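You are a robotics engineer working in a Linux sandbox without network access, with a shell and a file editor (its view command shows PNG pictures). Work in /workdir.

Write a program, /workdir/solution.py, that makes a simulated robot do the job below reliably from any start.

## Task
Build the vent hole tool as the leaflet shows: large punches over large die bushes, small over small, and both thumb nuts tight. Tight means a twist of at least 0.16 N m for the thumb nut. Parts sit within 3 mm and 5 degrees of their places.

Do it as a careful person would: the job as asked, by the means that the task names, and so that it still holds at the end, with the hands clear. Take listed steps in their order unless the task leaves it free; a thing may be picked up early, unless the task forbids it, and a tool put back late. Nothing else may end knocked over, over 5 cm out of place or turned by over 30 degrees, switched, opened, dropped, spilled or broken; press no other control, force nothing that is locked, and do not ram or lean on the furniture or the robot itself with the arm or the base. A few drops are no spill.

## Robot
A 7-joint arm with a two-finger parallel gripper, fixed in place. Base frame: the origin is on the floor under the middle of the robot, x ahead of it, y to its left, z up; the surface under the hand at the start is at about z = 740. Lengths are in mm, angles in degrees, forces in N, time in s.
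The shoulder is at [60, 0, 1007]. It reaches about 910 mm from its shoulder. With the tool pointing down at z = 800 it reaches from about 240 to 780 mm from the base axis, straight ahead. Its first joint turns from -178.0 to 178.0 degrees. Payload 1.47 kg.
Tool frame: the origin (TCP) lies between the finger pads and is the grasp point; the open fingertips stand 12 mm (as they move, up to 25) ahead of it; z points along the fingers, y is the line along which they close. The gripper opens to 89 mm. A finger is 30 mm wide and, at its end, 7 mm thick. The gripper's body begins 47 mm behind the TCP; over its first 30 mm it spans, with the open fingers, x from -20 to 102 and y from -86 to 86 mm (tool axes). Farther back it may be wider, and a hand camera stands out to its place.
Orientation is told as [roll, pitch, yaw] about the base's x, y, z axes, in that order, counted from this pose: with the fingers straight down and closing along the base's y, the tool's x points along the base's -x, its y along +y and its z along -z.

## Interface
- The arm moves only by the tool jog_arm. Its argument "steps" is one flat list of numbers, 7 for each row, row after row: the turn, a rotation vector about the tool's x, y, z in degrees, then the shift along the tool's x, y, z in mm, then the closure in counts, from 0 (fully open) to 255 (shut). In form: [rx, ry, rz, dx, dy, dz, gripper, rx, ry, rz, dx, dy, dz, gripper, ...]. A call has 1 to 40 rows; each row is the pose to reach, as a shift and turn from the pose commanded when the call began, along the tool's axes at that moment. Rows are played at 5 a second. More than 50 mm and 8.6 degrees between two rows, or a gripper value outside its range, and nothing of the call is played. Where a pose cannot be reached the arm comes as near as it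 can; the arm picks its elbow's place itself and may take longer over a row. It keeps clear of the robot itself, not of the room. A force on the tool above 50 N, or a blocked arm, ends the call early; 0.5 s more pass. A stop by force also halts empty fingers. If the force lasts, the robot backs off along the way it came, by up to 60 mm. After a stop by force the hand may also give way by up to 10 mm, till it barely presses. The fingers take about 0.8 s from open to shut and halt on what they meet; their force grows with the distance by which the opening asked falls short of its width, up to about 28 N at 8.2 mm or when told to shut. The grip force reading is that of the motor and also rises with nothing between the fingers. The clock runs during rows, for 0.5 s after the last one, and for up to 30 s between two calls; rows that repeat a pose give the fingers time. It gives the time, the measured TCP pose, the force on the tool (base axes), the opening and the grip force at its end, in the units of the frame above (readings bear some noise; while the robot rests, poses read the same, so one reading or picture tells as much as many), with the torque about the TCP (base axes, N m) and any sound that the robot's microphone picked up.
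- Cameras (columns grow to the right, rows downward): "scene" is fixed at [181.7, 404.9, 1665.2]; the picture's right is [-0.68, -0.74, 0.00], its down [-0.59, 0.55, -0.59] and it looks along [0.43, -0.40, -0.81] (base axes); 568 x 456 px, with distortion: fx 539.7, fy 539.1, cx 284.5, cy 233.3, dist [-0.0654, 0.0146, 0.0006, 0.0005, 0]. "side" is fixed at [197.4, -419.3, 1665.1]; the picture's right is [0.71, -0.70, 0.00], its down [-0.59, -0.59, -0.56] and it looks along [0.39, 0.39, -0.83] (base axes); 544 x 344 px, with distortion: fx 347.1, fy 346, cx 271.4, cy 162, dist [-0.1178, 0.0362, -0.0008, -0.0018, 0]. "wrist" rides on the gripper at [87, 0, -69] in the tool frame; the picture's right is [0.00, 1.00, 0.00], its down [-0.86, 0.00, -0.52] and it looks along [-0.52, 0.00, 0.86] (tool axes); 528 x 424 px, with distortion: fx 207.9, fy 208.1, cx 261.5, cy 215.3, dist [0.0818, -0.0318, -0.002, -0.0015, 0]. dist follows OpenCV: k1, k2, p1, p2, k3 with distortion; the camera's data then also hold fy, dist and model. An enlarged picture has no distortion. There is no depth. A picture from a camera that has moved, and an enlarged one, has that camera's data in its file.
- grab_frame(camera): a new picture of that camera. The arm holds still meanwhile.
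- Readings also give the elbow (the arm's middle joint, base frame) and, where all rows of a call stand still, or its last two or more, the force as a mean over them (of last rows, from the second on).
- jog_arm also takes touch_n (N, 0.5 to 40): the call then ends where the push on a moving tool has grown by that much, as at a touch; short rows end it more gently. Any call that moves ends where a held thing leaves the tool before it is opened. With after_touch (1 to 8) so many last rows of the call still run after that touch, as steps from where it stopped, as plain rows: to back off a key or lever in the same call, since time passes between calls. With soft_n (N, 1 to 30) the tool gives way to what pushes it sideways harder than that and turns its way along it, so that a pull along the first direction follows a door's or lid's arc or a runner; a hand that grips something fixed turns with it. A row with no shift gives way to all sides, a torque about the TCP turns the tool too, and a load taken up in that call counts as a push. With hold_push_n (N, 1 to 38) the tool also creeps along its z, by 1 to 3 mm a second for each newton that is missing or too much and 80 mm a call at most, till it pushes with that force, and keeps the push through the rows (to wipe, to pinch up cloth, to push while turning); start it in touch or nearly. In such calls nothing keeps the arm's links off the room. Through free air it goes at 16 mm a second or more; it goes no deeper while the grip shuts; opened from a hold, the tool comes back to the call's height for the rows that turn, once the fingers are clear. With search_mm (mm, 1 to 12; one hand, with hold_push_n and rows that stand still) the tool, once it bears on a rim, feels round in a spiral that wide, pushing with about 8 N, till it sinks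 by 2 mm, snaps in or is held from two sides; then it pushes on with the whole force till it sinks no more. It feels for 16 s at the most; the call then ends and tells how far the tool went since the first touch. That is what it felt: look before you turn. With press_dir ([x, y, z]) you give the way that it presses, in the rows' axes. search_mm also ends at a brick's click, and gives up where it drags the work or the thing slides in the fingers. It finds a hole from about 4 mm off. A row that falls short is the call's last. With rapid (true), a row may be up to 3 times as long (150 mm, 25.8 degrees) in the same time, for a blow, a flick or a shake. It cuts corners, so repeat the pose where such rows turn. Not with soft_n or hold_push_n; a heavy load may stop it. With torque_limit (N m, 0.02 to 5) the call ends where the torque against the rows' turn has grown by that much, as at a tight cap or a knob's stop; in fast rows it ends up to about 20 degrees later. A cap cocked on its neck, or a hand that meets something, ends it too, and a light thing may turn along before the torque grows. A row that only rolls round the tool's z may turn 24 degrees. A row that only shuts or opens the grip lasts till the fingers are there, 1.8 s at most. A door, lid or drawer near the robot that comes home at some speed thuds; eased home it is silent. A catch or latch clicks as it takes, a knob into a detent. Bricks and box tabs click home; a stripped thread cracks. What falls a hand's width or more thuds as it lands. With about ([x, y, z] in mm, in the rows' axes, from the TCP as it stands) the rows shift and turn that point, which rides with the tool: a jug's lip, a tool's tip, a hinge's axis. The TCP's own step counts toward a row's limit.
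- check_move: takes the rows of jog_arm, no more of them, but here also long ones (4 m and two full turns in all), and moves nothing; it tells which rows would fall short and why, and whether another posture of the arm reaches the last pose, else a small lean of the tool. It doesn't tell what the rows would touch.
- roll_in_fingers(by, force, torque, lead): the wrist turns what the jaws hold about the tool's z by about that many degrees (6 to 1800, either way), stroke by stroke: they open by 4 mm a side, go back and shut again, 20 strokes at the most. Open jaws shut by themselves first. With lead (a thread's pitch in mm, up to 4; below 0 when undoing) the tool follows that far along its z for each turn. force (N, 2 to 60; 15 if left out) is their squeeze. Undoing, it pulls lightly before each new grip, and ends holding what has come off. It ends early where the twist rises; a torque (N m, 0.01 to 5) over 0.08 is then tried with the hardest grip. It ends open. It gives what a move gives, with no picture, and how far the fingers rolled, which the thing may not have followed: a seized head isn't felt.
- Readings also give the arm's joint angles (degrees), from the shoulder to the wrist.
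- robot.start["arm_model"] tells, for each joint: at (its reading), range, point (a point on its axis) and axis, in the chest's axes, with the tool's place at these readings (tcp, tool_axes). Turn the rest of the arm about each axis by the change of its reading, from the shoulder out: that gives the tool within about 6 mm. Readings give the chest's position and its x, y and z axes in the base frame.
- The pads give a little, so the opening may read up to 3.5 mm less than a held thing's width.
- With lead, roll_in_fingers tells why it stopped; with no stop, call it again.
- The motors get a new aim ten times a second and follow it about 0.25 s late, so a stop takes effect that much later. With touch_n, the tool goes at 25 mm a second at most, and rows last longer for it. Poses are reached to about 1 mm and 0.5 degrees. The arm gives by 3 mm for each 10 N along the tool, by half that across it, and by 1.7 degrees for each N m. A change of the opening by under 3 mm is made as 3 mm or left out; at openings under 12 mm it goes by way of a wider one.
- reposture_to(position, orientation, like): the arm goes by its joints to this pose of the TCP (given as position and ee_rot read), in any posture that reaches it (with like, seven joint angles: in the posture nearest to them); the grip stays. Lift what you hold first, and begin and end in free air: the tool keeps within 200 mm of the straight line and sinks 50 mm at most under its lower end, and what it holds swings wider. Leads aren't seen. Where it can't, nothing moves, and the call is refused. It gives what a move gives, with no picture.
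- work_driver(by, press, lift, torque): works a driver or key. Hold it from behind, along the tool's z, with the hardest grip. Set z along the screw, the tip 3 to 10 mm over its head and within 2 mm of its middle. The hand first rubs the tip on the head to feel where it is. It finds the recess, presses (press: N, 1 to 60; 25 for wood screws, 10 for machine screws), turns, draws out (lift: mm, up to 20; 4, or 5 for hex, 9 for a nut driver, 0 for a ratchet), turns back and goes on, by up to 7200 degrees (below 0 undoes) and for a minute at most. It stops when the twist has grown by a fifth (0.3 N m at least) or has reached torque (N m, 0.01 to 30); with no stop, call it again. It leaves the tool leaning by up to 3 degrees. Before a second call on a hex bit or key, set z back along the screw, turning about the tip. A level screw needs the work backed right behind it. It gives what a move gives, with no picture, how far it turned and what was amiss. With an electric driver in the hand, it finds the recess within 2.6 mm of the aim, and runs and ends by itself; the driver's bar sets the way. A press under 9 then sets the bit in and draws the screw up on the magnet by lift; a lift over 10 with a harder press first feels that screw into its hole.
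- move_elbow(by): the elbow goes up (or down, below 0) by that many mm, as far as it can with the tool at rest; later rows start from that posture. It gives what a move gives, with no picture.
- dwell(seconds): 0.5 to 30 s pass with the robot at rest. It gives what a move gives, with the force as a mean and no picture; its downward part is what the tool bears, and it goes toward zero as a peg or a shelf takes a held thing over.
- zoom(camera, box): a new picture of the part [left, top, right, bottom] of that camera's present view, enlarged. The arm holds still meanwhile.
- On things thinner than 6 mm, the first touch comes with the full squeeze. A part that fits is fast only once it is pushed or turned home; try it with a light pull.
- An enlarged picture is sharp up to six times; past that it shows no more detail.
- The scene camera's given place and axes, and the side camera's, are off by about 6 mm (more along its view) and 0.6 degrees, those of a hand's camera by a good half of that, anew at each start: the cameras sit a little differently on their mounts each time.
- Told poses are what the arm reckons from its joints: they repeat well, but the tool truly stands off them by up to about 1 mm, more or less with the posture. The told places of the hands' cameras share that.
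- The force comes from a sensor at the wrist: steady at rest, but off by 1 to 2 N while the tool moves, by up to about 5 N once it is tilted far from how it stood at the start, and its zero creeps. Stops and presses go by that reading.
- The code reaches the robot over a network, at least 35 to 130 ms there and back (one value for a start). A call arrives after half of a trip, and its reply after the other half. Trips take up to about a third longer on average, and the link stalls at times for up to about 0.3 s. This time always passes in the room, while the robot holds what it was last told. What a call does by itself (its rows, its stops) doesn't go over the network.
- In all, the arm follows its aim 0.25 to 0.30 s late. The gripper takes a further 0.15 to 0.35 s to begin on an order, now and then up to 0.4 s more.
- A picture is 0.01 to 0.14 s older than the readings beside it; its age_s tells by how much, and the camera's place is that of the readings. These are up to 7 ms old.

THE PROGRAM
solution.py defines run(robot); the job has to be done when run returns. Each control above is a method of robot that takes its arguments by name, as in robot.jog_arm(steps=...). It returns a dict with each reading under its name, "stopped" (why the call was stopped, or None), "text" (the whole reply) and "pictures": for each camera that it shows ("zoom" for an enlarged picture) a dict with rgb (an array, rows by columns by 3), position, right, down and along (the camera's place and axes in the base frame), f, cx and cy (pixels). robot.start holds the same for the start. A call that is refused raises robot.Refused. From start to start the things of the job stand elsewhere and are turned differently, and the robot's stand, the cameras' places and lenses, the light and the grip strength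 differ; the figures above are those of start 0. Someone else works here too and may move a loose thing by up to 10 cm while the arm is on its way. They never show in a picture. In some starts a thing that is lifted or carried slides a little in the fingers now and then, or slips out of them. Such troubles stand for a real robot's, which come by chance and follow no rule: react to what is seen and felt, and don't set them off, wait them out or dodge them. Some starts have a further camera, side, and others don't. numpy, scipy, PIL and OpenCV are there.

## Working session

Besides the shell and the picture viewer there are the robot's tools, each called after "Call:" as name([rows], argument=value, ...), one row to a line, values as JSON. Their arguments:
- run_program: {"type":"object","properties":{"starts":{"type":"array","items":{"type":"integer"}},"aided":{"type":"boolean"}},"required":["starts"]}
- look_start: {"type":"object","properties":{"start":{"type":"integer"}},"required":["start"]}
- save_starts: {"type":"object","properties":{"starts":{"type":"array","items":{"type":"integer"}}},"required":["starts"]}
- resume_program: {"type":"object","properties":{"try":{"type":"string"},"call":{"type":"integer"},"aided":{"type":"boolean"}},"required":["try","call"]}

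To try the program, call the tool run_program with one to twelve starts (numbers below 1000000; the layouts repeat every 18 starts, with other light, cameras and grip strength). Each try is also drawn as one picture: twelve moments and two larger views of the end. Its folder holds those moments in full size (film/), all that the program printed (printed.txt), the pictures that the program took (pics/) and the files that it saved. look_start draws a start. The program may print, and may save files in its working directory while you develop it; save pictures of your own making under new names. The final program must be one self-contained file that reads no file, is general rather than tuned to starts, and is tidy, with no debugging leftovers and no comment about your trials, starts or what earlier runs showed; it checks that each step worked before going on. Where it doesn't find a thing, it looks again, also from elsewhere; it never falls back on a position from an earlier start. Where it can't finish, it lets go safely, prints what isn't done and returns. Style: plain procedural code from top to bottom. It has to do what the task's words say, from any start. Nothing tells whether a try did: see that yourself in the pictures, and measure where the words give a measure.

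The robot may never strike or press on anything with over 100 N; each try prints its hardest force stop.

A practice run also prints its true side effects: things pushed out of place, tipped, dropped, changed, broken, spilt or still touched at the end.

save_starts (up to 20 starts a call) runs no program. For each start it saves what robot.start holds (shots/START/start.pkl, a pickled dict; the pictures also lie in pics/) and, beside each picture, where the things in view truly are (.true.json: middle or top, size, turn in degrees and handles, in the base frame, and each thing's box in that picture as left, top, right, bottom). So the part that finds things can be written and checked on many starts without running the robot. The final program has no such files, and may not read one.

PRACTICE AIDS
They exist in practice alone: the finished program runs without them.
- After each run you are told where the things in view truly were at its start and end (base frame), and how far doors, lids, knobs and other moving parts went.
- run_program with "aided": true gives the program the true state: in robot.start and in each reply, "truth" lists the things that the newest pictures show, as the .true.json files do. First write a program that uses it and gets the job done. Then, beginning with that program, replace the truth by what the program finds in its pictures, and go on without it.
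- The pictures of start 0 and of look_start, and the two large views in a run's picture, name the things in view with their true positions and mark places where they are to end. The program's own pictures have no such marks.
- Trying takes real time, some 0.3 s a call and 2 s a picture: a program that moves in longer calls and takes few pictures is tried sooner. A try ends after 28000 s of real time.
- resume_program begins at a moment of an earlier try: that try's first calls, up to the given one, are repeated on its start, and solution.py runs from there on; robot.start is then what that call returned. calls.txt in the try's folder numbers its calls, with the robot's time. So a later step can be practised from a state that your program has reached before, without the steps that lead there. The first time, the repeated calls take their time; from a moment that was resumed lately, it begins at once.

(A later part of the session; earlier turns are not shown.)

View /workdir/pics/a.png

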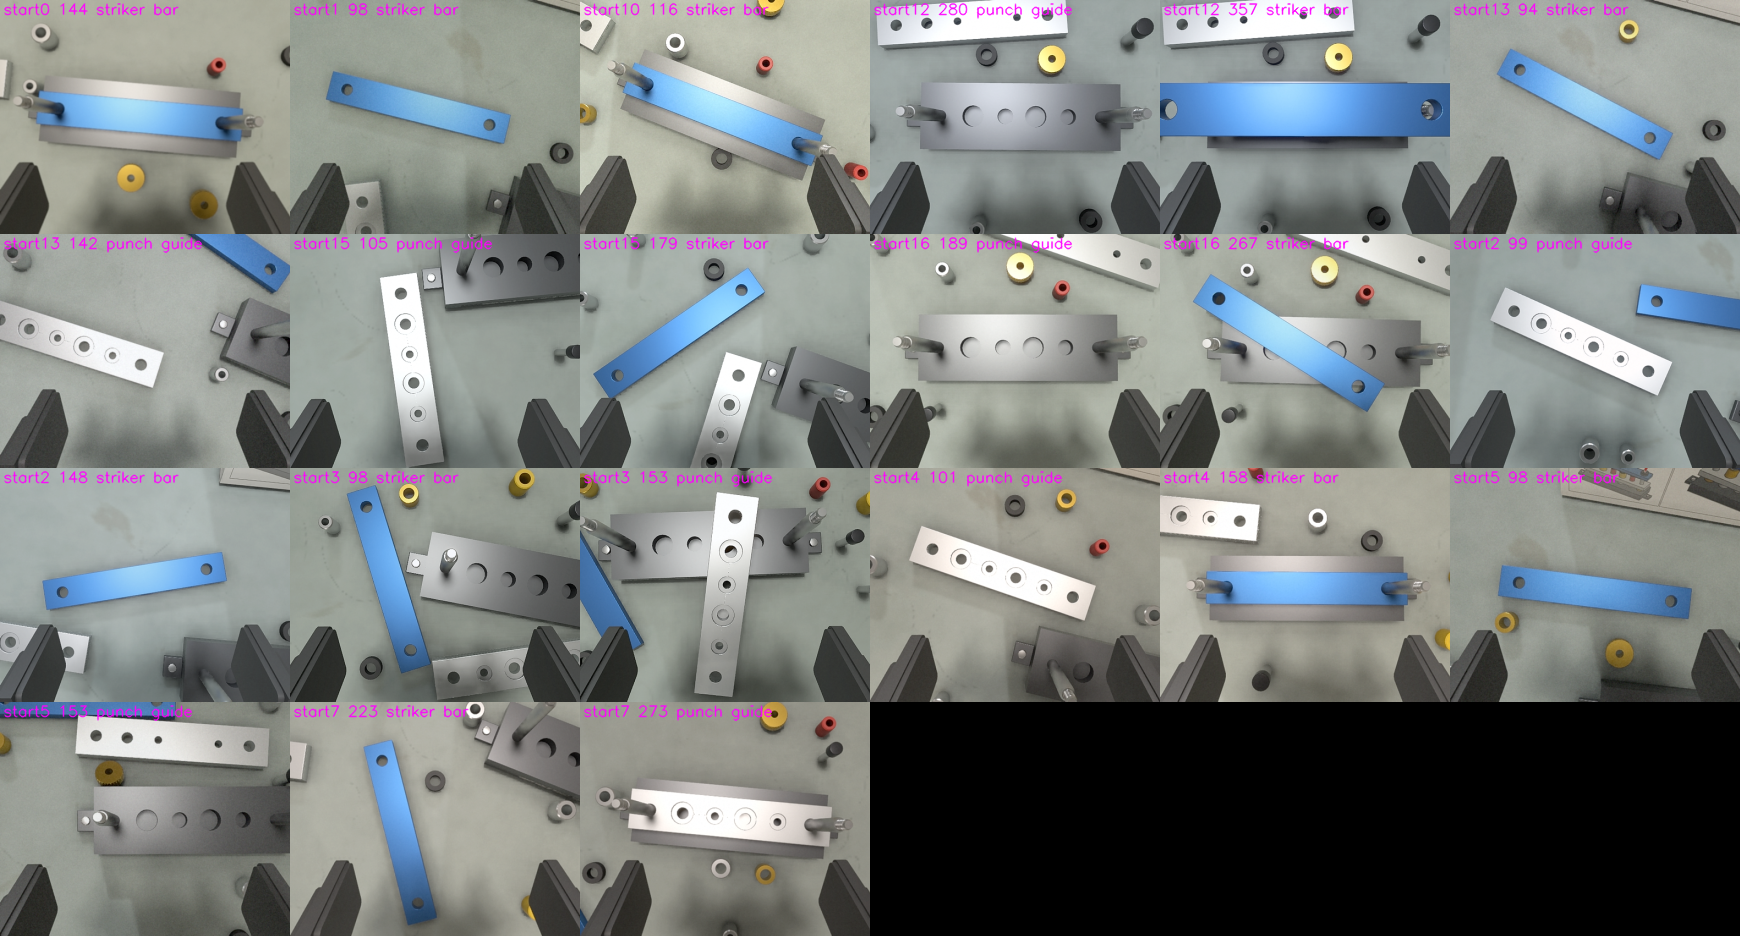

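```bash
cd /workdir; wc -l src/*.py; cat src/10_head.py src/12_parts.py src/15_shapes.py src/20_motion.py
```

```text
   27 src/10_head.py
   47 src/12_parts.py
   20 src/15_shapes.py
  180 src/20_motion.py
  212 src/30_vision.py
  267 src/35_models.py
  220 src/40_find.py
  195 src/50_world.py
  106 src/60_hand.py
  369 src/70_pick.py
  209 src/80_build.py
 1852 total
"""Builds the vent hole tool of the leaflet with one arm and its wrist camera."""
from functools import lru_cache

import cv2
import numpy as np
from scipy.optimize import least_squares
from scipy.spatial.transform import Rotation

import pickle, time, traceback  #DBG
np.set_printoptions(precision=2, suppress=True, linewidth=200)  #DBG
def dbg(*a):  #DBG
    with open("dbg.txt", "a") as f: print("%6.1f" % arm.get("reply", {}).get("time", 0), *a, file=f)  #DBG

# Arm and camera. A pose is (point, yaw, tilt): the camera's side of the hand faces along yaw,
# the fingers lean that way by tilt, and the line along which they close stays level.
TABLE = 740.0
SHOULDER = np.array([60.0, 0.0, 1007.0])
FULL_GAP = 88.9
SPARE = 6.0
PAD_HALF = 15.5
MOUNT_AT = np.array([86.9, 0.0, -69.2])
MOUNT_AXES = Rotation.from_euler("zyx", [90, -31.1, 0], degrees=True).as_matrix()
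FINGERS_DOWN = np.diag([-1.0, 1.0, -1.0])
UP = np.array([0.0, 0.0, 1.0])

arm = {}
world = {}

# Round parts: outer radius, bore radius, height, chamfer and colour. Punches and nuts are a head on a shank;
# the rubber ring stays round only if the fingers stop at a set opening.
ROUND = {
    "large die bush": dict(r=11.0, bore=6.05, h=22.0, chamfer=1.0, colour="grey"),
    "small die bush": dict(r=8.0, bore=4.05, h=22.0, chamfer=1.0, colour="grey"),
    "brass spacer": dict(r=11.0, bore=6.4, h=14.0, chamfer=0.5, colour="yellow"),
    "large spring sleeve": dict(r=11.0, bore=6.25, h=22.0, chamfer=1.0, colour="yellow"),
    "small spring sleeve": dict(r=8.0, bore=4.25, h=22.0, chamfer=1.0, colour="red"),
    "large punch": dict(r=9.0, bore=0.0, h=41.0, chamfer=0.5, colour="grey", shank=6.0, head=10.0, point=2.0),
    "small punch": dict(r=7.0, bore=0.0, h=41.0, chamfer=0.5, colour="grey", shank=4.0, head=10.0, point=2.0),
    "buffer ring": dict(r=12.0, bore=6.35, h=8.0, chamfer=0.0, colour="grey", grip=22.0),
    "thumb nut": dict(r=14.5, bore=4.25, h=15.0, chamfer=0.0, colour="yellow", shank=8.0, head=10.5, point=0.0),
}

# Oblong things: length, width, height and holes (place along the length, radius, depth below the top).
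POST = 84.0
SEATS = ((-50.0, "small"), (-16.0, "large"), (16.0, "small"), (50.0, "large"))
POST_HOLES = [(-POST, 6.7, 0.0), (POST, 6.7, 0.0)]
POCKETS = [(x, 11.1 if size == "large" else 8.1, 0.0) for x, size in SEATS]
OBLONG = {
    "base": dict(l=210.0, w=70.0, h=22.0, holes=POCKETS),
    "rack": dict(l=190.0, w=50.0, h=24.0, holes=[(-69.0, 4.6, 0.0), (-23.0, 6.7, 0.0), (23.0, 4.6, 0.0), (69.0, 6.7, 0.0)]),
    "punch guide": dict(l=210.0, w=42.0, h=12.0, holes=POST_HOLES + POCKETS + [(x, r - 5.0 if r > 10 else r - 4.0, 3.0)
                                                                            for x, r, _ in POCKETS]),
    "striker bar": dict(l=210.0, w=34.0, h=10.0, holes=POST_HOLES),
}
POST_SHOULDER, POST_TIP = 96.0, 109.0
PITCH, THREAD_TRAVEL, TIGHT = 1.25, 7.0, 0.25
LEAFLET_WIDTH, LEAFLET_SLANT, LEAFLET_LEAN = 420.0, 297.0, np.radians(30.0)

# For each part, above the table: where its foot ends up and where it first meets the work.
# Then how far above its foot the fingertips take it.
HEIGHTS = {
    "die bush": (10.0, 22.0, 14.0),
    "brass spacer": (22.0, POST_TIP, 6.0),
    "punch guide": (36.0, POST_TIP, 2.5),
    "spring sleeve": (45.0, 48.0, 8.0),
    "punch": (36.0, 67.0, 32.5),
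    "striker bar": (77.0, POST_TIP, 2.0),
    "buffer ring": (87.0, POST_TIP, 2.0),
    "thumb nut": (95.5, POST_TIP, 3.0),
}


def heights_of(kind):
    return HEIGHTS[kind.replace("large ", "").replace("small ", "")]


def tip_ahead(gap):
    """How far the fingertips stand ahead of the TCP at this opening."""
    return float(np.interp(gap, [0, 21, 32, 42, 55, 68, 89], [24.2, 25.0, 24.8, 24.0, 22.2, 19.2, 12.3]))


def hand_boxes(gap):
    """The hand as boxes in the tool frame: fingers, links, palm; then the upper body, camera and bracket."""
    tip, half = tip_ahead(gap), gap / 2.0
    boxes = []
    for x, inner, outer, top, bottom in ((15.5, half, half + 7.0, tip - 40, tip),
                                         (9.0, half, half + 13.0, tip - 45, tip - 7),
                                         (14.0, min(half, 0.5 * half + 7.0), half + 19.0, tip - 62, tip - 38),
                                         (8.0, 20.0, half + 36.0, -75.0, tip - 52),
                                         (8.0, 20.0, 56.0 + 0.35 * gap, -90.0, tip - 64)):
        boxes += [([-x, inner, top], [x, outer, bottom]), ([-x, -outer, top], [x, -inner, bottom])]
    boxes += [([-23, -51, -85], [23, 51, -47]), ([-57, -52, -250], [40, 52, -80]),
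              ([76, -18, -100], [110, 18, -64]), ([35, -12, -128], [90, 12, -84])]
    return [(np.array(low, float), np.array(high, float)) for low, high in boxes]


# ---------------------------------------------------------------- moving the arm

def wrap(angle):
    return (angle + 180.0) % 360.0 - 180.0


def heading(yaw):
    return np.array([np.cos(np.radians(yaw)), np.sin(np.radians(yaw)), 0.0])


def bearing(p):
    return np.degrees(np.arctan2(p[1] - SHOULDER[1], p[0] - SHOULDER[0]))


def radius(p):
    return np.hypot(p[0] - SHOULDER[0], p[1] - SHOULDER[1])


def polar(r, angle, z):
    return np.array([SHOULDER[0], SHOULDER[1], z]) + r * heading(angle)


def at_height(p, z):
    return np.array([p[0], p[1], z], float)


def tool_axes(yaw, tilt=0.0):
    out, c, s = heading(yaw), np.cos(np.radians(tilt)), np.sin(np.radians(tilt))
    return np.column_stack([c * out + s * UP, [out[1], -out[0], 0.0], s * out - c * UP])


def told_pose():
    reply = arm["reply"]
    axes = Rotation.from_euler("xyz", reply["ee_rot"], degrees=True).as_matrix() @ FINGERS_DOWN
    return np.array(reply["position"], float), axes


def yaw_and_tilt(axes):
    yaw = np.degrees(np.arctan2(axes[0, 1], -axes[1, 1]))
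    return yaw, np.degrees(np.arctan2(axes[2, 0], -axes[2, 2]))


def stretch(p, axes):
    """Distance from the shoulder to the wrist for this tool pose; the arm is straight at 648."""
    v = p - 247.0 * axes[:, 2] - SHOULDER
    along = v @ axes[:, 2]
    return np.hypot(along, np.linalg.norm(v - along * axes[:, 2]) - 76.0)


def reachable(p, yaw, tilt=0.0, most=643.0):
    axes = tool_axes(yaw, tilt)
    wrist = p - 247.0 * axes[:, 2]
    return 215.0 < stretch(p, axes) < most and radius(wrist) > 230.0 and abs(wrap(yaw - bearing(wrist))) < 165.0


def counts(gap):
    return float(np.clip(255.0 * (1.0 - gap / FULL_GAP), 0, 255))


def take_reply(reply):
    """After a call that ends where it will, the aim is known only as well as the arm tells its pose."""
    arm["reply"] = reply
    arm["aim"], arm["exact"] = told_pose(), False
    return reply


def play(robot, poses, **options):
    """Runs through (point, axes) poses. Returns why the robot stopped, or None."""
    for first in range(0, len(poses), 40):
        chunk = poses[first:first + 40]
        (p0, axes0), exact = arm["aim"], arm["exact"]
        rows = []
        for p, axes in chunk:
            turn = Rotation.from_matrix(axes0.T @ axes).as_rotvec(degrees=True)
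            rows += [*turn, *(axes0.T @ (p - p0)), arm["grip"]]
        try:
            reply = take_reply(robot.jog_arm(steps=[round(float(v), 3) for v in rows], **options))
        except robot.Refused:
            dbg("   refused", traceback.format_exc()[-200:])  #DBG
            return "refused"
        stop = reply["stopped"] or ("out of reach" if "out of reach" in reply["text"] else None)
        if stop and "as much as was asked" not in stop: dbg("   stop:", stop, told_pose()[0] - chunk[-1][0], reply["ft_force"], reply["joint angles"])  #DBG
        if "sound" in reply or "heard" in reply["text"]: dbg("   sound:", reply.get("sound"), reply["text"][-150:].replace("\n", " | "))  #DBG
        if stop and "left the tool" in stop:
            arm["lost"] = True
        if stop or "hold_push_n" in options:
            return stop
        arm["aim"], arm["exact"] = chunk[-1], exact
    return None


def aimed_pose():
    return (arm["aim"][0], *yaw_and_tilt(arm["aim"][1]))


def path(start, goal, step=45.0):
    """Rows along a straight line, eased at both ends; the hand never turns through the wrist's end stop."""
    (p0, yaw0, tilt0), (p, yaw, tilt) = start, goal
    turn = wrap(bearing(p) - bearing(p0)) + wrap(yaw - bearing(p)) - wrap(yaw0 - bearing(p0))
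    n = int(np.ceil(max(np.linalg.norm(p - p0) / step, np.hypot(turn, tilt - tilt0) / 7.8, 1)))
    parts = np.ones(n) if n == 1 else np.r_[0.5, np.ones(n - 1), 0.4, 0.1]
    return [(p0 + s * (p - p0), tool_axes(yaw0 + s * turn, tilt0 + s * (tilt - tilt0)))
            for s in np.cumsum(parts) / parts.sum()]


def move(robot, p, yaw, tilt=0.0, step=45.0, **options):
    return play(robot, path(aimed_pose(), (p, yaw, tilt), step), **options)


def reposture(robot, p, yaw, tilt, like):
    """Goes to a pose in free air by the joints, in the posture nearest to like."""
    axes = tool_axes(yaw, tilt)
    angles = Rotation.from_matrix(axes @ FINGERS_DOWN).as_euler("xyz", degrees=True)
    try:
        reply = take_reply(robot.reposture_to(position=[float(v) for v in p], orientation=[float(v) for v in angles],
                                              like=[float(v) for v in like]))
    except robot.Refused:
        dbg("   refused", traceback.format_exc()[-200:])  #DBG
        return "refused"
    if not reply["stopped"]:
        arm["aim"], arm["exact"] = (np.array(p, float), axes), True
    return reply["stopped"]


def stand_upright(robot, angle):
    """Brings the hand high above the table, with the elbow up and the joints far from their ends."""
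    return reposture(robot, polar(500.0, angle, 1065.0), angle, 21.0, [angle, 15.0, 0.0, 105.0, 0.0, 60.0, 0.0])


def hold_still(robot, rows=2, **options):
    return play(robot, [arm["aim"]] * rows, **options)


def set_gap(robot, gap):
    arm["grip"] = counts(gap)
    return hold_still(robot, 1)


def rise_by(robot, height, step=20.0):
    p, yaw, tilt = aimed_pose()
    return move(robot, p + height * UP, yaw, tilt, step)


def lower_to(robot, z, step, **options):
    """Straight down in even steps."""
    p, axes = arm["aim"]
    count = max(int(np.ceil((p[2] - z) / step)), 1)
    stop = play(robot, [(at_height(p, h), axes) for h in np.linspace(p[2], z, count + 1)[1:]], **options)
    if stop and "on the row's line" in stop:
        arm["aim"] = (at_height(p, arm["aim"][0][2]), axes)
    return stop


# ---------------------------------------------------------------- taking pictures

def take_view(robot, target, zoom):
    """An enlarged wrist picture about a point, with the tool's pose at that moment."""
    p, axes = told_pose()
    lens = arm["lens"]
    height, width = lens["rgb"].shape[:2]
    ray = MOUNT_AXES.T @ (axes.T @ (target - p) - MOUNT_AT)
    xy = ray[:2] / ray[2]
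    r2 = min(xy @ xy, 2.0)
    centre = np.array([lens["cx"], lens["cy"]]) + lens["f"] * xy * (1 + lens["dist"][0] * r2 + lens["dist"][1] * r2 * r2)
    half = np.array([width, height]) / (2.0 * zoom)
    centre = np.clip(centre, half, np.array([width, height]) - half)
    box = [int(round(v)) for v in (*(centre - half), *(centre + half))]
    picture = robot.zoom(camera="wrist", box=box)["pictures"]["zoom"]
    view = {"rgb": picture["rgb"], "f": picture["f"], "centre": np.array([picture["cx"], picture["cy"]]),
            "tool": (p, axes), "gap": arm["reply"]["finger_gap"]}
    with open("log.pkl", "ab") as f: pickle.dump(dict(view, rgb=cv2.imencode(".png", view["rgb"])[1], time=arm["reply"]["time"], joints=arm["reply"]["joint angles"], tag=arm.get("tag"), target=np.array(target), held=arm.get("held")), f)  #DBG
    return view


def pose_to_view(target, yaw, tilt, distance):
    """The TCP's place from which the wrist camera looks straight at a point."""
    axes = tool_axes(yaw, tilt)
    return target - axes @ (MOUNT_AT + distance * MOUNT_AXES[:, 2])
```

```bash
cd /workdir; cat src/30_vision.py src/35_models.py
```

```text
# ---------------------------------------------------------------- edges in pictures

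def camera_of(view, mount=None):
    """Place and axes of the camera; mount is the measured shift and turn of it on its bracket."""
    mount = arm["mount"] if mount is None else mount
    p, axes = view["tool"]
    nominal = axes @ MOUNT_AXES
    return p + axes @ MOUNT_AT + nominal @ mount[:3], nominal @ cv2.Rodrigues(np.radians(mount[3:]))[0]


def project(view, points, mount=None):
    eye, axes = camera_of(view, mount)
    q = (points - eye) @ axes
    return q[..., :2] / np.maximum(q[..., 2:], 1.0) * view["f"] + view["centre"]


def sample(image, uv):
    flat = np.clip(uv.reshape(-1, 2), -1e4, 1e4).astype(np.float32)
    padded = np.resize(flat, (-(-len(flat) // 256), 256, 2))
    values = cv2.remap(image, padded, None, cv2.INTER_LINEAR, borderMode=cv2.BORDER_CONSTANT)
    return values.reshape(-1, *image.shape[2:])[:len(flat)].reshape(uv.shape[:-1] + image.shape[2:])


def open_area(view):
    """1 where the picture isn't covered by the hand itself."""
    if "open" not in view:
        mask = np.zeros(view["rgb"].shape[:2], np.uint8)
        p, axes = view["tool"]
        for low, high in hand_boxes(view["gap"])[:-3]:
            corners = np.array(np.meshgrid(*zip(low - 1.5, high + 1.5))).reshape(3, -1).T
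            corners[:, 2] = np.maximum(corners[:, 2], -75.0)
            hull = cv2.convexHull(np.clip(project(view, p + corners @ axes.T), -2e4, 2e4).astype(np.int32))
            cv2.fillConvexPoly(mask, hull, 1)
        mask[:3], mask[-3:], mask[:, :3], mask[:, -3:] = 1, 1, 1, 1
        view["open"] = 1.0 - mask.astype(np.float32)
    return view["open"]


def smooth(view):
    if "smooth" not in view:
        view["smooth"] = cv2.GaussianBlur(view["rgb"].astype(np.float32), (0, 0), 0.8)
    return view["smooth"]


def hue_of(pixels):
    logs = np.log(pixels + 6.0)
    return logs - logs.mean(-1, keepdims=True)


def edge_field(image):
    """Edge strength, 0 to 1 and the same in light and shade, times (cos, sin) of twice the edge's angle."""
    gx, gy = cv2.Sobel(image, -1, 1, 0) / 8, cv2.Sobel(image, -1, 0, 1) / 8
    field = np.dstack([(gx * gx - gy * gy).sum(2), 2 * (gx * gy).sum(2)])
    field /= ((cv2.GaussianBlur(image.mean(2), (0, 0), 2.0) + 20.0) ** 2)[..., None]
    return field / (np.linalg.norm(field, axis=2, keepdims=True) + 0.06 ** 2)


def edge_match(view, uv, normal):
    """How well the picture's edges lie along model edges with these normals, and which of them are in sight."""
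    if "edges" not in view:
        view["edges"] = edge_field(smooth(view))
    a, b = normal[..., 0], normal[..., 1]
    field, seen = sample(view["edges"], uv), sample(open_area(view), uv)
    return seen * (field[..., 0] * (a * a - b * b) + field[..., 1] * 2 * a * b), seen


def project_edges(view, points, tangents):
    uv = project(view, points)
    step = project(view, points + 0.2 * tangents) - uv
    return uv, step[..., ::-1] * [-1, 1] / (np.linalg.norm(step, axis=-1, keepdims=True) + 1e-9)


def best_overlay(view, uv, normal, reach, sizes):
    """The model's edges, shifted and scaled as a whole to where they match the picture best."""
    steps = np.arange(-reach, reach + 1.0, 1.5)
    shifts = np.stack(np.meshgrid(steps, steps), -1).reshape(-1, 1, 2)
    scaled = [uv.mean(0) + size * (uv - uv.mean(0)) for size in sizes]
    scores = np.array([edge_match(view, shape[::2] + shifts, normal[::2])[0].sum(1) for shape in scaled])
    size, shift = np.unravel_index(scores.argmax(), scores.shape)
    edge = scaled[size] + shifts[shift]
    return edge, sample(open_area(view), edge)


def nearest_edges(view, uv, normal, reach):
    """For each model point: the picture's edge next to it and a weight."""
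    offsets = np.arange(-np.ceil(reach) - 1, np.ceil(reach) + 1.1, 0.5)
    profile = sample(smooth(view), uv[:, None] + offsets[None, :, None] * normal[:, None])
    slope = np.linalg.norm(profile[:, 2:] - profile[:, :-2], axis=2) / (profile.mean((1, 2))[:, None] + 15.0)
    left, middle, right, offsets = slope[:, :-2], slope[:, 1:-1], slope[:, 2:], offsets[2:-2]
    merit = np.minimum(middle, 0.2) * ((middle >= left) & (middle >= right)) * np.exp(-(offsets / reach) ** 2)
    pick = (np.arange(len(uv)), merit.argmax(1))
    left, middle, right = left[pick], middle[pick], right[pick]
    found = offsets[pick[1]] + np.clip(0.25 * (left - right) / np.minimum(left - 2 * middle + right, -1e-6), -0.5, 0.5)
    seen = np.minimum(sample(open_area(view), uv - reach * normal), sample(open_area(view), uv + reach * normal)) > 0.99
    return uv + found[:, None] * normal, np.clip((middle - 0.025) / 0.1, 0, 1) * seen * (merit[pick] > 0)


def fit_edges(views, outline, place, start, reaches, calibrate=False):
    """Adjusts the values that place a model until its outline lies on the pictures' edges.

    outline(eye) gives the model's edges as seen from a point in its own frame, place(values) gives
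    its origin and axes, reaches tell how far (mm) edges are sought in each round. Beyond 5 mm the
    outline is sought as a whole.
    """
    values, n = np.array(start, float), len(start)
    for reach in reaches:
        origin, axes = place(values)
        pairs = []
        for view in views:
            eye = camera_of(view)[0]
            points, tangents = outline((eye - origin) @ axes)
            scale = view["f"] / np.linalg.norm(eye - origin)
            uv, normal = project_edges(view, origin + points @ axes.T, tangents @ axes.T)
            if reach > 5.0:
                edge, weight = best_overlay(view, uv, normal, reach * scale, np.linspace(0.96, 1.04, 9) if calibrate else [1.0])
            else:
                edge, weight = nearest_edges(view, uv, normal, max(reach * scale, 1.5))
            keep = weight > 0
            pairs.append((view, points[keep], edge[keep], normal[keep] * (weight[keep] / scale ** 0.5)[:, None]))
        if sum(len(pair[1]) for pair in pairs) < 12:
            break

        def misfit(x):
            origin, axes = place(x[:n])
            mount = x[n:] if calibrate else None
            terms = [((project(view, origin + points @ axes.T, mount) - edge) * normal).sum(1)
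                     for view, points, edge, normal in pairs]
            return np.concatenate(terms + [0.02 * (x - first)])

        first = np.r_[values, arm["mount"]] if calibrate else values
        step = least_squares(lambda change: misfit(first + change), np.zeros(len(first)), loss="cauchy",
                             f_scale=max(0.4 * reach, 0.2), max_nfev=8).x
        values = (first + step)[:n]
        if calibrate:
            arm["mount"] = (first + step)[n:]
    return values


def support(views, outline, origin, axes):
    """The share of a placed model's outline that the pictures bear out; -1 if none shows it."""
    total, count = 0.0, 0.0
    for view in views:
        points, tangents = outline((camera_of(view)[0] - origin) @ axes)
        match, seen = edge_match(view, *project_edges(view, origin + points @ axes.T, tangents @ axes.T))
        if seen.mean() > 0.2:
            total, count = total + match.sum(), count + seen.sum()
    return total / count if count else -1.0


def views_of(views, p):
    return [view for view in views if sample(open_area(view), project(view, p[None]))[0] > 0.5]


# ---------------------------------------------------------------- searching a level plane

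def flattened(views, z, corner, shape, cell):
    """Each picture laid on the plane at height z, rows along x and columns along y: (window, pixels, valid)."""
    for view in views:
        eye, axes = camera_of(view)
        lens = np.array([[view["f"], 0, view["centre"][0]], [0, view["f"], view["centre"][1]], [0, 0, 1]])
        warp = lens @ axes.T @ np.column_stack([[0, cell, 0], [cell, 0, 0], at_height(corner, z) - eye])
        flags = cv2.INTER_LINEAR | cv2.WARP_INVERSE_MAP
        seen = cv2.erode(cv2.warpPerspective(open_area(view), warp, shape[::-1], flags=flags), np.ones((5, 5)))
        seen *= warp[2, 0] * np.arange(shape[1]) + warp[2, 1] * np.arange(shape[0])[:, None] + warp[2, 2] > 20
        x, y, w, h = cv2.boundingRect((seen > 0).astype(np.uint8))
        if w and h:
            blur = 0.4 * cell * view["f"] / abs(eye[2] - z)
            source = cv2.GaussianBlur(smooth(view), (0, 0), blur) if blur > 0.7 else smooth(view)
            flat = cv2.warpPerspective(source, warp @ [[1, 0, x], [0, 1, y], [0, 0, 1]], (w, h), flags=flags)
            yield np.s_[y:y + h, x:x + w], flat, seen[y:y + h, x:x + w]


def plane_mean(views, z, region, measure):
    """The mean over the pictures of what measure makes of them on the plane at height z."""
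    total, weight = None, np.zeros(region[1], np.float32)
    for window, flat, seen in flattened(views, z, *region):
        values = measure(flat) * seen[..., None]
        if total is None:
            total = np.zeros(region[1] + values.shape[2:], np.float32)
        total[window] += values
        weight[window] += seen
    return np.zeros(region[1] + (2,), np.float32) if total is None else total / np.maximum(weight, 1.0)[..., None]


def off_table(image):
    """0 where a picture has the table's hue, in light or shade, and 1 where it has another."""
    off = np.linalg.norm(hue_of(cv2.GaussianBlur(image, (0, 0), 1.0)) - world["hue"], axis=2, keepdims=True)
    return np.clip((off - 0.012) / 0.025, 0.0, 1.0)


def plane_match(field, points, tangents, cell):
    """The match of a flat outline with a plane's edge field, for every place of the outline's origin."""
    half = int(np.abs(points[:, :2]).max() / cell) + 3
    kernel = np.zeros((2 * half + 1, 2 * half + 1, 2), np.float32)
    a, b = tangents[:, 1], tangents[:, 0]
    low = np.floor(points[:, :2] / cell).astype(int)
    part = points[:, :2] / cell - low
    for i, j in ((0, 0), (0, 1), (1, 0), (1, 1)):
        share = np.abs(1 - i - part[:, 0]) * np.abs(1 - j - part[:, 1]) / len(points)
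        np.add.at(kernel, (low[:, 0] + half + i, low[:, 1] + half + j), np.c_[b * b - a * a, -2 * a * b] * share[:, None])
    return sum(cv2.filter2D(field[..., k], -1, kernel[..., k], borderType=cv2.BORDER_CONSTANT) for k in (0, 1))


def peaks(score, count, apart):
    score, found = score.copy(), []
    for _ in range(count):
        i, j = np.unravel_index(score.argmax(), score.shape)
        found.append((i, j, score[i, j]))
        score[max(i - apart, 0):i + apart + 1, max(j - apart, 0):j + apart + 1] = -1
    return found


# ---------------------------------------------------------------- outlines of the things

def ring(x, r, z, count=None):
    angle = np.linspace(0, 2 * np.pi, count or int(16 + 3 * r), endpoint=False)
    c, s = np.cos(angle), np.sin(angle)
    return np.c_[x + r * c, r * s, np.full(len(c), z)], np.c_[-s, c, 0 * c]


def segment(a, b, spacing=2.0):
    a, b = np.array(a, float), np.array(b, float)
    length = np.linalg.norm(b - a)
    count = max(int(length / spacing), 2)
    return a + np.outer((np.arange(count) + 0.5) / count, b - a), np.tile((b - a) / length, (count, 1))


def flanks(x, r, low, high, eye, spacing=2.0):
    """The two contour lines of an upright cylinder."""
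    toward = np.arctan2(eye[1], eye[0] - x)
    spread = np.arccos(min(r / max(np.hypot(eye[0] - x, eye[1]), 1e-6), 1.0))
    feet = [(x + r * np.cos(a), r * np.sin(a)) for a in (toward - spread, toward + spread)]
    return [segment((*foot, low), (*foot, high), spacing) for foot in feet]


def joined(pieces):
    return np.vstack([p for p, _ in pieces]), np.vstack([t for _, t in pieces])


def cylinder_outline(r, low, high, chamfers, eye, bore, inner_edges):
    """What shows of a chamfered cylinder: its contour and, with inner_edges, the near rim of the end in view."""
    sight = eye - [0, 0, (low + high) / 2]
    side_on = np.hypot(*sight[:2]) / np.linalg.norm(sight)
    pieces = []
    if side_on * (high - low) > 2.5 and np.hypot(*sight[:2]) > 2 * r:
        pieces += flanks(0.0, r, low + chamfers[0], high - chamfers[1], eye, 1.5 / side_on)
    for z, outward, chamfer in ((low, -1.0, chamfers[0]), (high, 1.0, chamfers[1])):
        points, tangents = ring(0.0, r, z - outward * chamfer)
        near = ((eye - points)[:, :2] * points[:, :2]).sum(1) / r > 0.12 * np.linalg.norm(sight)
        if outward * (eye[2] - z) <= 0:
            pieces.append((points[near], tangents[near]))
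            continue
        shown = ~near | (inner_edges and chamfer != 0.5 and side_on < 0.95)
        pieces.append((points[shown], tangents[shown]))
        if inner_edges and chamfer and side_on < 0.95:
            pieces.append((ring(0.0, r - chamfer, z, len(points))[0][near], tangents[near]))
        if bore and side_on < 0.95:
            pieces.append(ring(0.0, bore, z, 48))
    points, tangents = joined(pieces)
    across_sight = np.abs(tangents @ sight) < 0.88 * np.linalg.norm(sight)
    return points[across_sight | (tangents[:, 2] != 0)], tangents[across_sight | (tangents[:, 2] != 0)]


def round_outline(kind, eye):
    shape = ROUND[kind]
    r, h, chamfer = shape["r"], shape["h"], shape["chamfer"]
    if "shank" not in shape:
        return cylinder_outline(r, 0.0, h, (chamfer, chamfer), eye, shape["bore"], True)
    neck = h - shape["head"]
    points, tangents = cylinder_outline(shape["shank"], 0.0, neck, (shape["point"], 0.0), eye, shape["bore"], shape["bore"] > 0)
    shown = points[:, 2] < neck
    if eye[2] > neck:
        crossing = points + (eye - points) * ((neck - points[:, 2]) / (eye[2] - points[:, 2]))[:, None]
        shown &= np.hypot(crossing[:, 0], crossing[:, 1]) > r + 0.5
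    return joined([(points[shown], tangents[shown]),
                   cylinder_outline(r, neck, h, (0.3, chamfer), eye, shape["bore"] * (eye[2] > neck), shape["bore"] > 0)])


def oblong_top(kind):
    shape = OBLONG[kind]
    x, y, h = shape["l"] / 2, shape["w"] / 2, shape["h"]
    corners = [(-x, -y, h), (x, -y, h), (x, y, h), (-x, y, h)]
    sides = [segment(corners[k - 1], corners[k], 4.0 if k % 2 else 1.5) for k in range(4)]
    return joined(sides + [ring(at, r, h - depth) for at, r, depth in shape["holes"]])


def base_outline(eye):
    pieces = [oblong_top("base")]
    for x in (-POST, POST):
        pieces += flanks(x, 5.95, 40.0, POST_SHOULDER - 2, eye, 3.0) + [ring(x, 3.0, POST_TIP)]
        pieces += flanks(x, 3.95, POST_SHOULDER + 3, POST_TIP - 2, eye)
    return joined(pieces)


def leaflet_outline():
    """The sheet's lower edge and sides, and the upright lines that frame its lowest drawings."""
    def on_sheet(x, s):
        return x, -s * np.sin(LEAFLET_LEAN), 2.0 + s * np.cos(LEAFLET_LEAN)
    half = LEAFLET_WIDTH / 2
    return joined([segment(on_sheet(-half, 0), on_sheet(half, 0), 8.0)]
                  + [segment(on_sheet(x, 3), on_sheet(x, 90), 3.0) for x in (-half, half)])


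def outline_of(kind):
    if kind in ROUND:
        return lambda eye: round_outline(kind, eye)
    if kind == "base":
        return base_outline
    fixed = leaflet_outline() if kind == "leaflet" else oblong_top(kind)
    return lambda eye: fixed


def yawed(yaw):
    return np.column_stack([heading(yaw), heading(yaw + 90), UP])


def neck_of(kind):
    """The height at which a round part's widest piece begins."""
    return ROUND[kind]["h"] - ROUND[kind].get("head", ROUND[kind]["h"])


def lying_pitch(kind):
    """How far from upright a round part is when it lies on its side; a punch rests on its head and its point."""
    return np.degrees(np.arctan2(neck_of(kind), ROUND[kind]["r"] - ROUND[kind]["shank"])) if "punch" in kind else 90.0


def middle_height(kind, pitch):
    """How far the middle of a round part is above its lowest point."""
    r, h = ROUND[kind]["r"], ROUND[kind]["h"]
    rims = ((0.0, ROUND[kind].get("shank", r)), (neck_of(kind), r), (h, r))
    return max(size * np.sin(np.radians(pitch)) + (h / 2 - at) * np.cos(np.radians(pitch)) for at, size in rims)


def new_thing(kind, x, y, yaw=0.0, pitch=0.0, z=TABLE):
    """A thing whose middle is over (x, y) and whose lowest point is at z. Its top leans toward yaw by pitch."""
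    return {"kind": kind, "x": float(x), "y": float(y), "z": z, "yaw": float(yaw), "pitch": float(pitch),
            "support": 0.0, "kinds": {}}


def part_about(kind, middle, axis):
    """The round part with this middle and axis. Close to a natural rest, it is taken to be in it."""
    axis = axis if neck_of(kind) or axis[2] > 0 else -axis
    pitch = np.degrees(np.arccos(np.clip(axis[2], -1.0, 1.0)))
    rests = [rest for rest in (0.0, lying_pitch(kind), 180.0) if abs(pitch - rest) < 7.0]
    pitch = rests[0] if rests else pitch
    z = middle[2] - middle_height(kind, pitch)
    return new_thing(kind, *middle[:2], np.degrees(np.arctan2(axis[1], axis[0])), pitch, TABLE if rests and abs(z - TABLE) < 2.5 else z)


def pose_of(thing):
    """Origin (middle of the foot) and axes of a thing."""
    if thing["pitch"] == 0.0:
        return spot(thing), yawed(thing["yaw"])
    axes = yawed(thing["yaw"]) @ cv2.Rodrigues(np.radians([0.0, thing["pitch"], 0.0]))[0]
    return middle_of(thing) - ROUND[thing["kind"]]["h"] / 2 * axes[:, 2], axes


def spot(thing):
    return np.array([thing["x"], thing["y"], thing["z"]])


def middle_of(thing):
    return spot(thing) + middle_height(thing["kind"], thing["pitch"]) * UP


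def height_of(thing):
    if thing["kind"] in ROUND:
        return middle_height(thing["kind"], thing["pitch"]) + middle_height(thing["kind"], 180.0 - thing["pitch"])
    return OBLONG[thing["kind"]]["h"] if thing["kind"] in OBLONG else 0.0


def width_of(kind):
    return 2 * ROUND[kind]["r"] if kind in ROUND else OBLONG[kind]["w"]


def top_of(thing):
    return spot(thing) + height_of(thing) * UP


def is_lying(thing):
    return 0.0 < thing["pitch"] < 180.0


def is_stray(thing):
    """Whether a loose part rests on or against something else, not plainly on the table."""
    return thing["z"] != TABLE


def outline_in_place(thing):
    """The outline of a thing, less what the work hides of it."""
    whole, (origin, axes) = outline_of(thing["kind"]), pose_of(thing)
    others = [other for other in world["fixed"] + world["built"] if distance_from([other], spot(thing)) < 100.0
              and (other["kind"] != thing["kind"] or np.linalg.norm(spot(other) - spot(thing)) > 3.0)]

    def outline(eye):
        points, tangents = whole(eye)
        sight = (eye - points) / np.linalg.norm(eye - points, axis=1, keepdims=True)
        rays = points[:, None] + np.arange(2.0, 110.0, 3.0)[:, None] * sight[:, None]
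        shown = distance_from(others, origin + rays @ axes.T).min(1) > -0.3
        return (points[shown], tangents[shown]) if shown.mean() > 0.45 else (points, tangents)

    return outline if thing["z"] > TABLE + 5.0 else whole


def refine(views, thing, reaches, calibrate=False):
    """Fits a thing's place to the pictures and notes how well they bear it out."""
    names = ["x", "y"] + ["yaw"] * (thing["kind"] not in ROUND) + ["z"] * calibrate
    values = fit_edges(views, outline_in_place(thing), lambda v: pose_of({**thing, **dict(zip(names, v))}),
                       [thing[name] for name in names], reaches, calibrate)
    thing.update(zip(names, values))
    thing["support"] = support(views, outline_in_place(thing), *pose_of(thing))
    return thing


def refine_freely(views, thing, reaches):
    """The round part with its height and its lean fitted as well, which takes pictures from several sides."""
    kind, middle, axes = thing["kind"], middle_of(thing), pose_of(thing)[1]

    def place(values):
        turned = axes @ cv2.Rodrigues(np.radians([3.0 * values[3], 3.0 * values[4], 0.0]))[0]
        return middle + values[:3] - ROUND[kind]["h"] / 2 * turned[:, 2], turned

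    values = fit_edges(views, outline_in_place(thing), place, np.zeros(5), reaches)
    fitted = part_about(kind, middle + values[:3], place(values)[1][:, 2])
    return dict(fitted, support=support(views, outline_in_place(fitted), *place(values)))


def settle(views, thing):
    """The best of the free fits that begin at a thing's pose and at poses around it."""
    best = refine_freely(views, refine_freely(views, thing, (6.0, 2.0)), (1.5, 0.8, 0.5))
    for _ in range(2):
        middle, axes = middle_of(best), pose_of(best)[1]
        guesses = [part_about(best["kind"], middle + shift * axes[:, 2], axes @ (UP + 0.4 * heading(angle)) / np.hypot(1.0, 0.4))
                   for shift in (-3.0, 0.0, 3.0) for angle in (0.0, 90.0, 180.0, 270.0)]
        fits = [refine_freely(views, refine_freely(views, guess, (3.0, 2.0)), (1.5, 0.8, 0.5)) for guess in guesses]
        best = max([best] + fits, key=lambda fit: fit["support"])
    return best


def solids_of(thing):
    """A thing as boxes and cylinders: (origin, axes, half sizes, is a cylinder about its z)."""
    origin, axes = pose_of(thing)
    kind = thing["kind"]

    def solid(centre, half, is_round=False, turn=np.eye(3)):
        return origin + axes @ np.array(centre, float), axes @ turn, np.array(half, float), is_round

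    if kind in ROUND:
        shape = ROUND[kind]
        return [solid((0, 0, shape["h"] / 2), (shape["r"], shape["r"], shape["h"] / 2), True)]
    if kind == "leaflet":
        back, high = LEAFLET_SLANT * np.sin(LEAFLET_LEAN), LEAFLET_SLANT * np.cos(LEAFLET_LEAN)
        half = (LEAFLET_WIDTH / 2 + 3, 5, LEAFLET_SLANT / 2 + 3)
        return [solid((0, -back / 2, high / 2), half, turn=Rotation.from_rotvec([LEAFLET_LEAN, 0, 0]).as_matrix()),
                solid((0, -back, high / 4), (LEAFLET_WIDTH / 2 + 3, back / 2, high / 4))]
    shape = OBLONG[kind]
    solids = [solid((0, 0, shape["h"] / 2), (shape["l"] / 2, shape["w"] / 2, shape["h"] / 2))]
    if kind == "base":
        solids.append(solid((0, 0, 4.5), (123, 12, 4.5)))
        solids += [solid((x, 0, POST_TIP / 2), (6, 6, POST_TIP / 2), True) for x in (-POST, POST)]
    return solids


def distance_to(solid, points):
    """Signed distance of points from a solid."""
    origin, axes, half, is_round = solid
    q = np.abs((points - origin) @ axes)
    if is_round:
        excess = np.stack([np.hypot(q[..., 0], q[..., 1]) - half[0], q[..., 2] - half[2]], -1)
    else:
        excess = q - half
    return np.linalg.norm(np.maximum(excess, 0), axis=-1) + np.minimum(excess.max(-1), 0)


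def distance_from(things, points):
    gaps = [distance_to(solid, points) for thing in things for solid in solids_of(thing)]
    return np.min(gaps, axis=0) if gaps else np.full(points.shape[:-1], 1e3)
```

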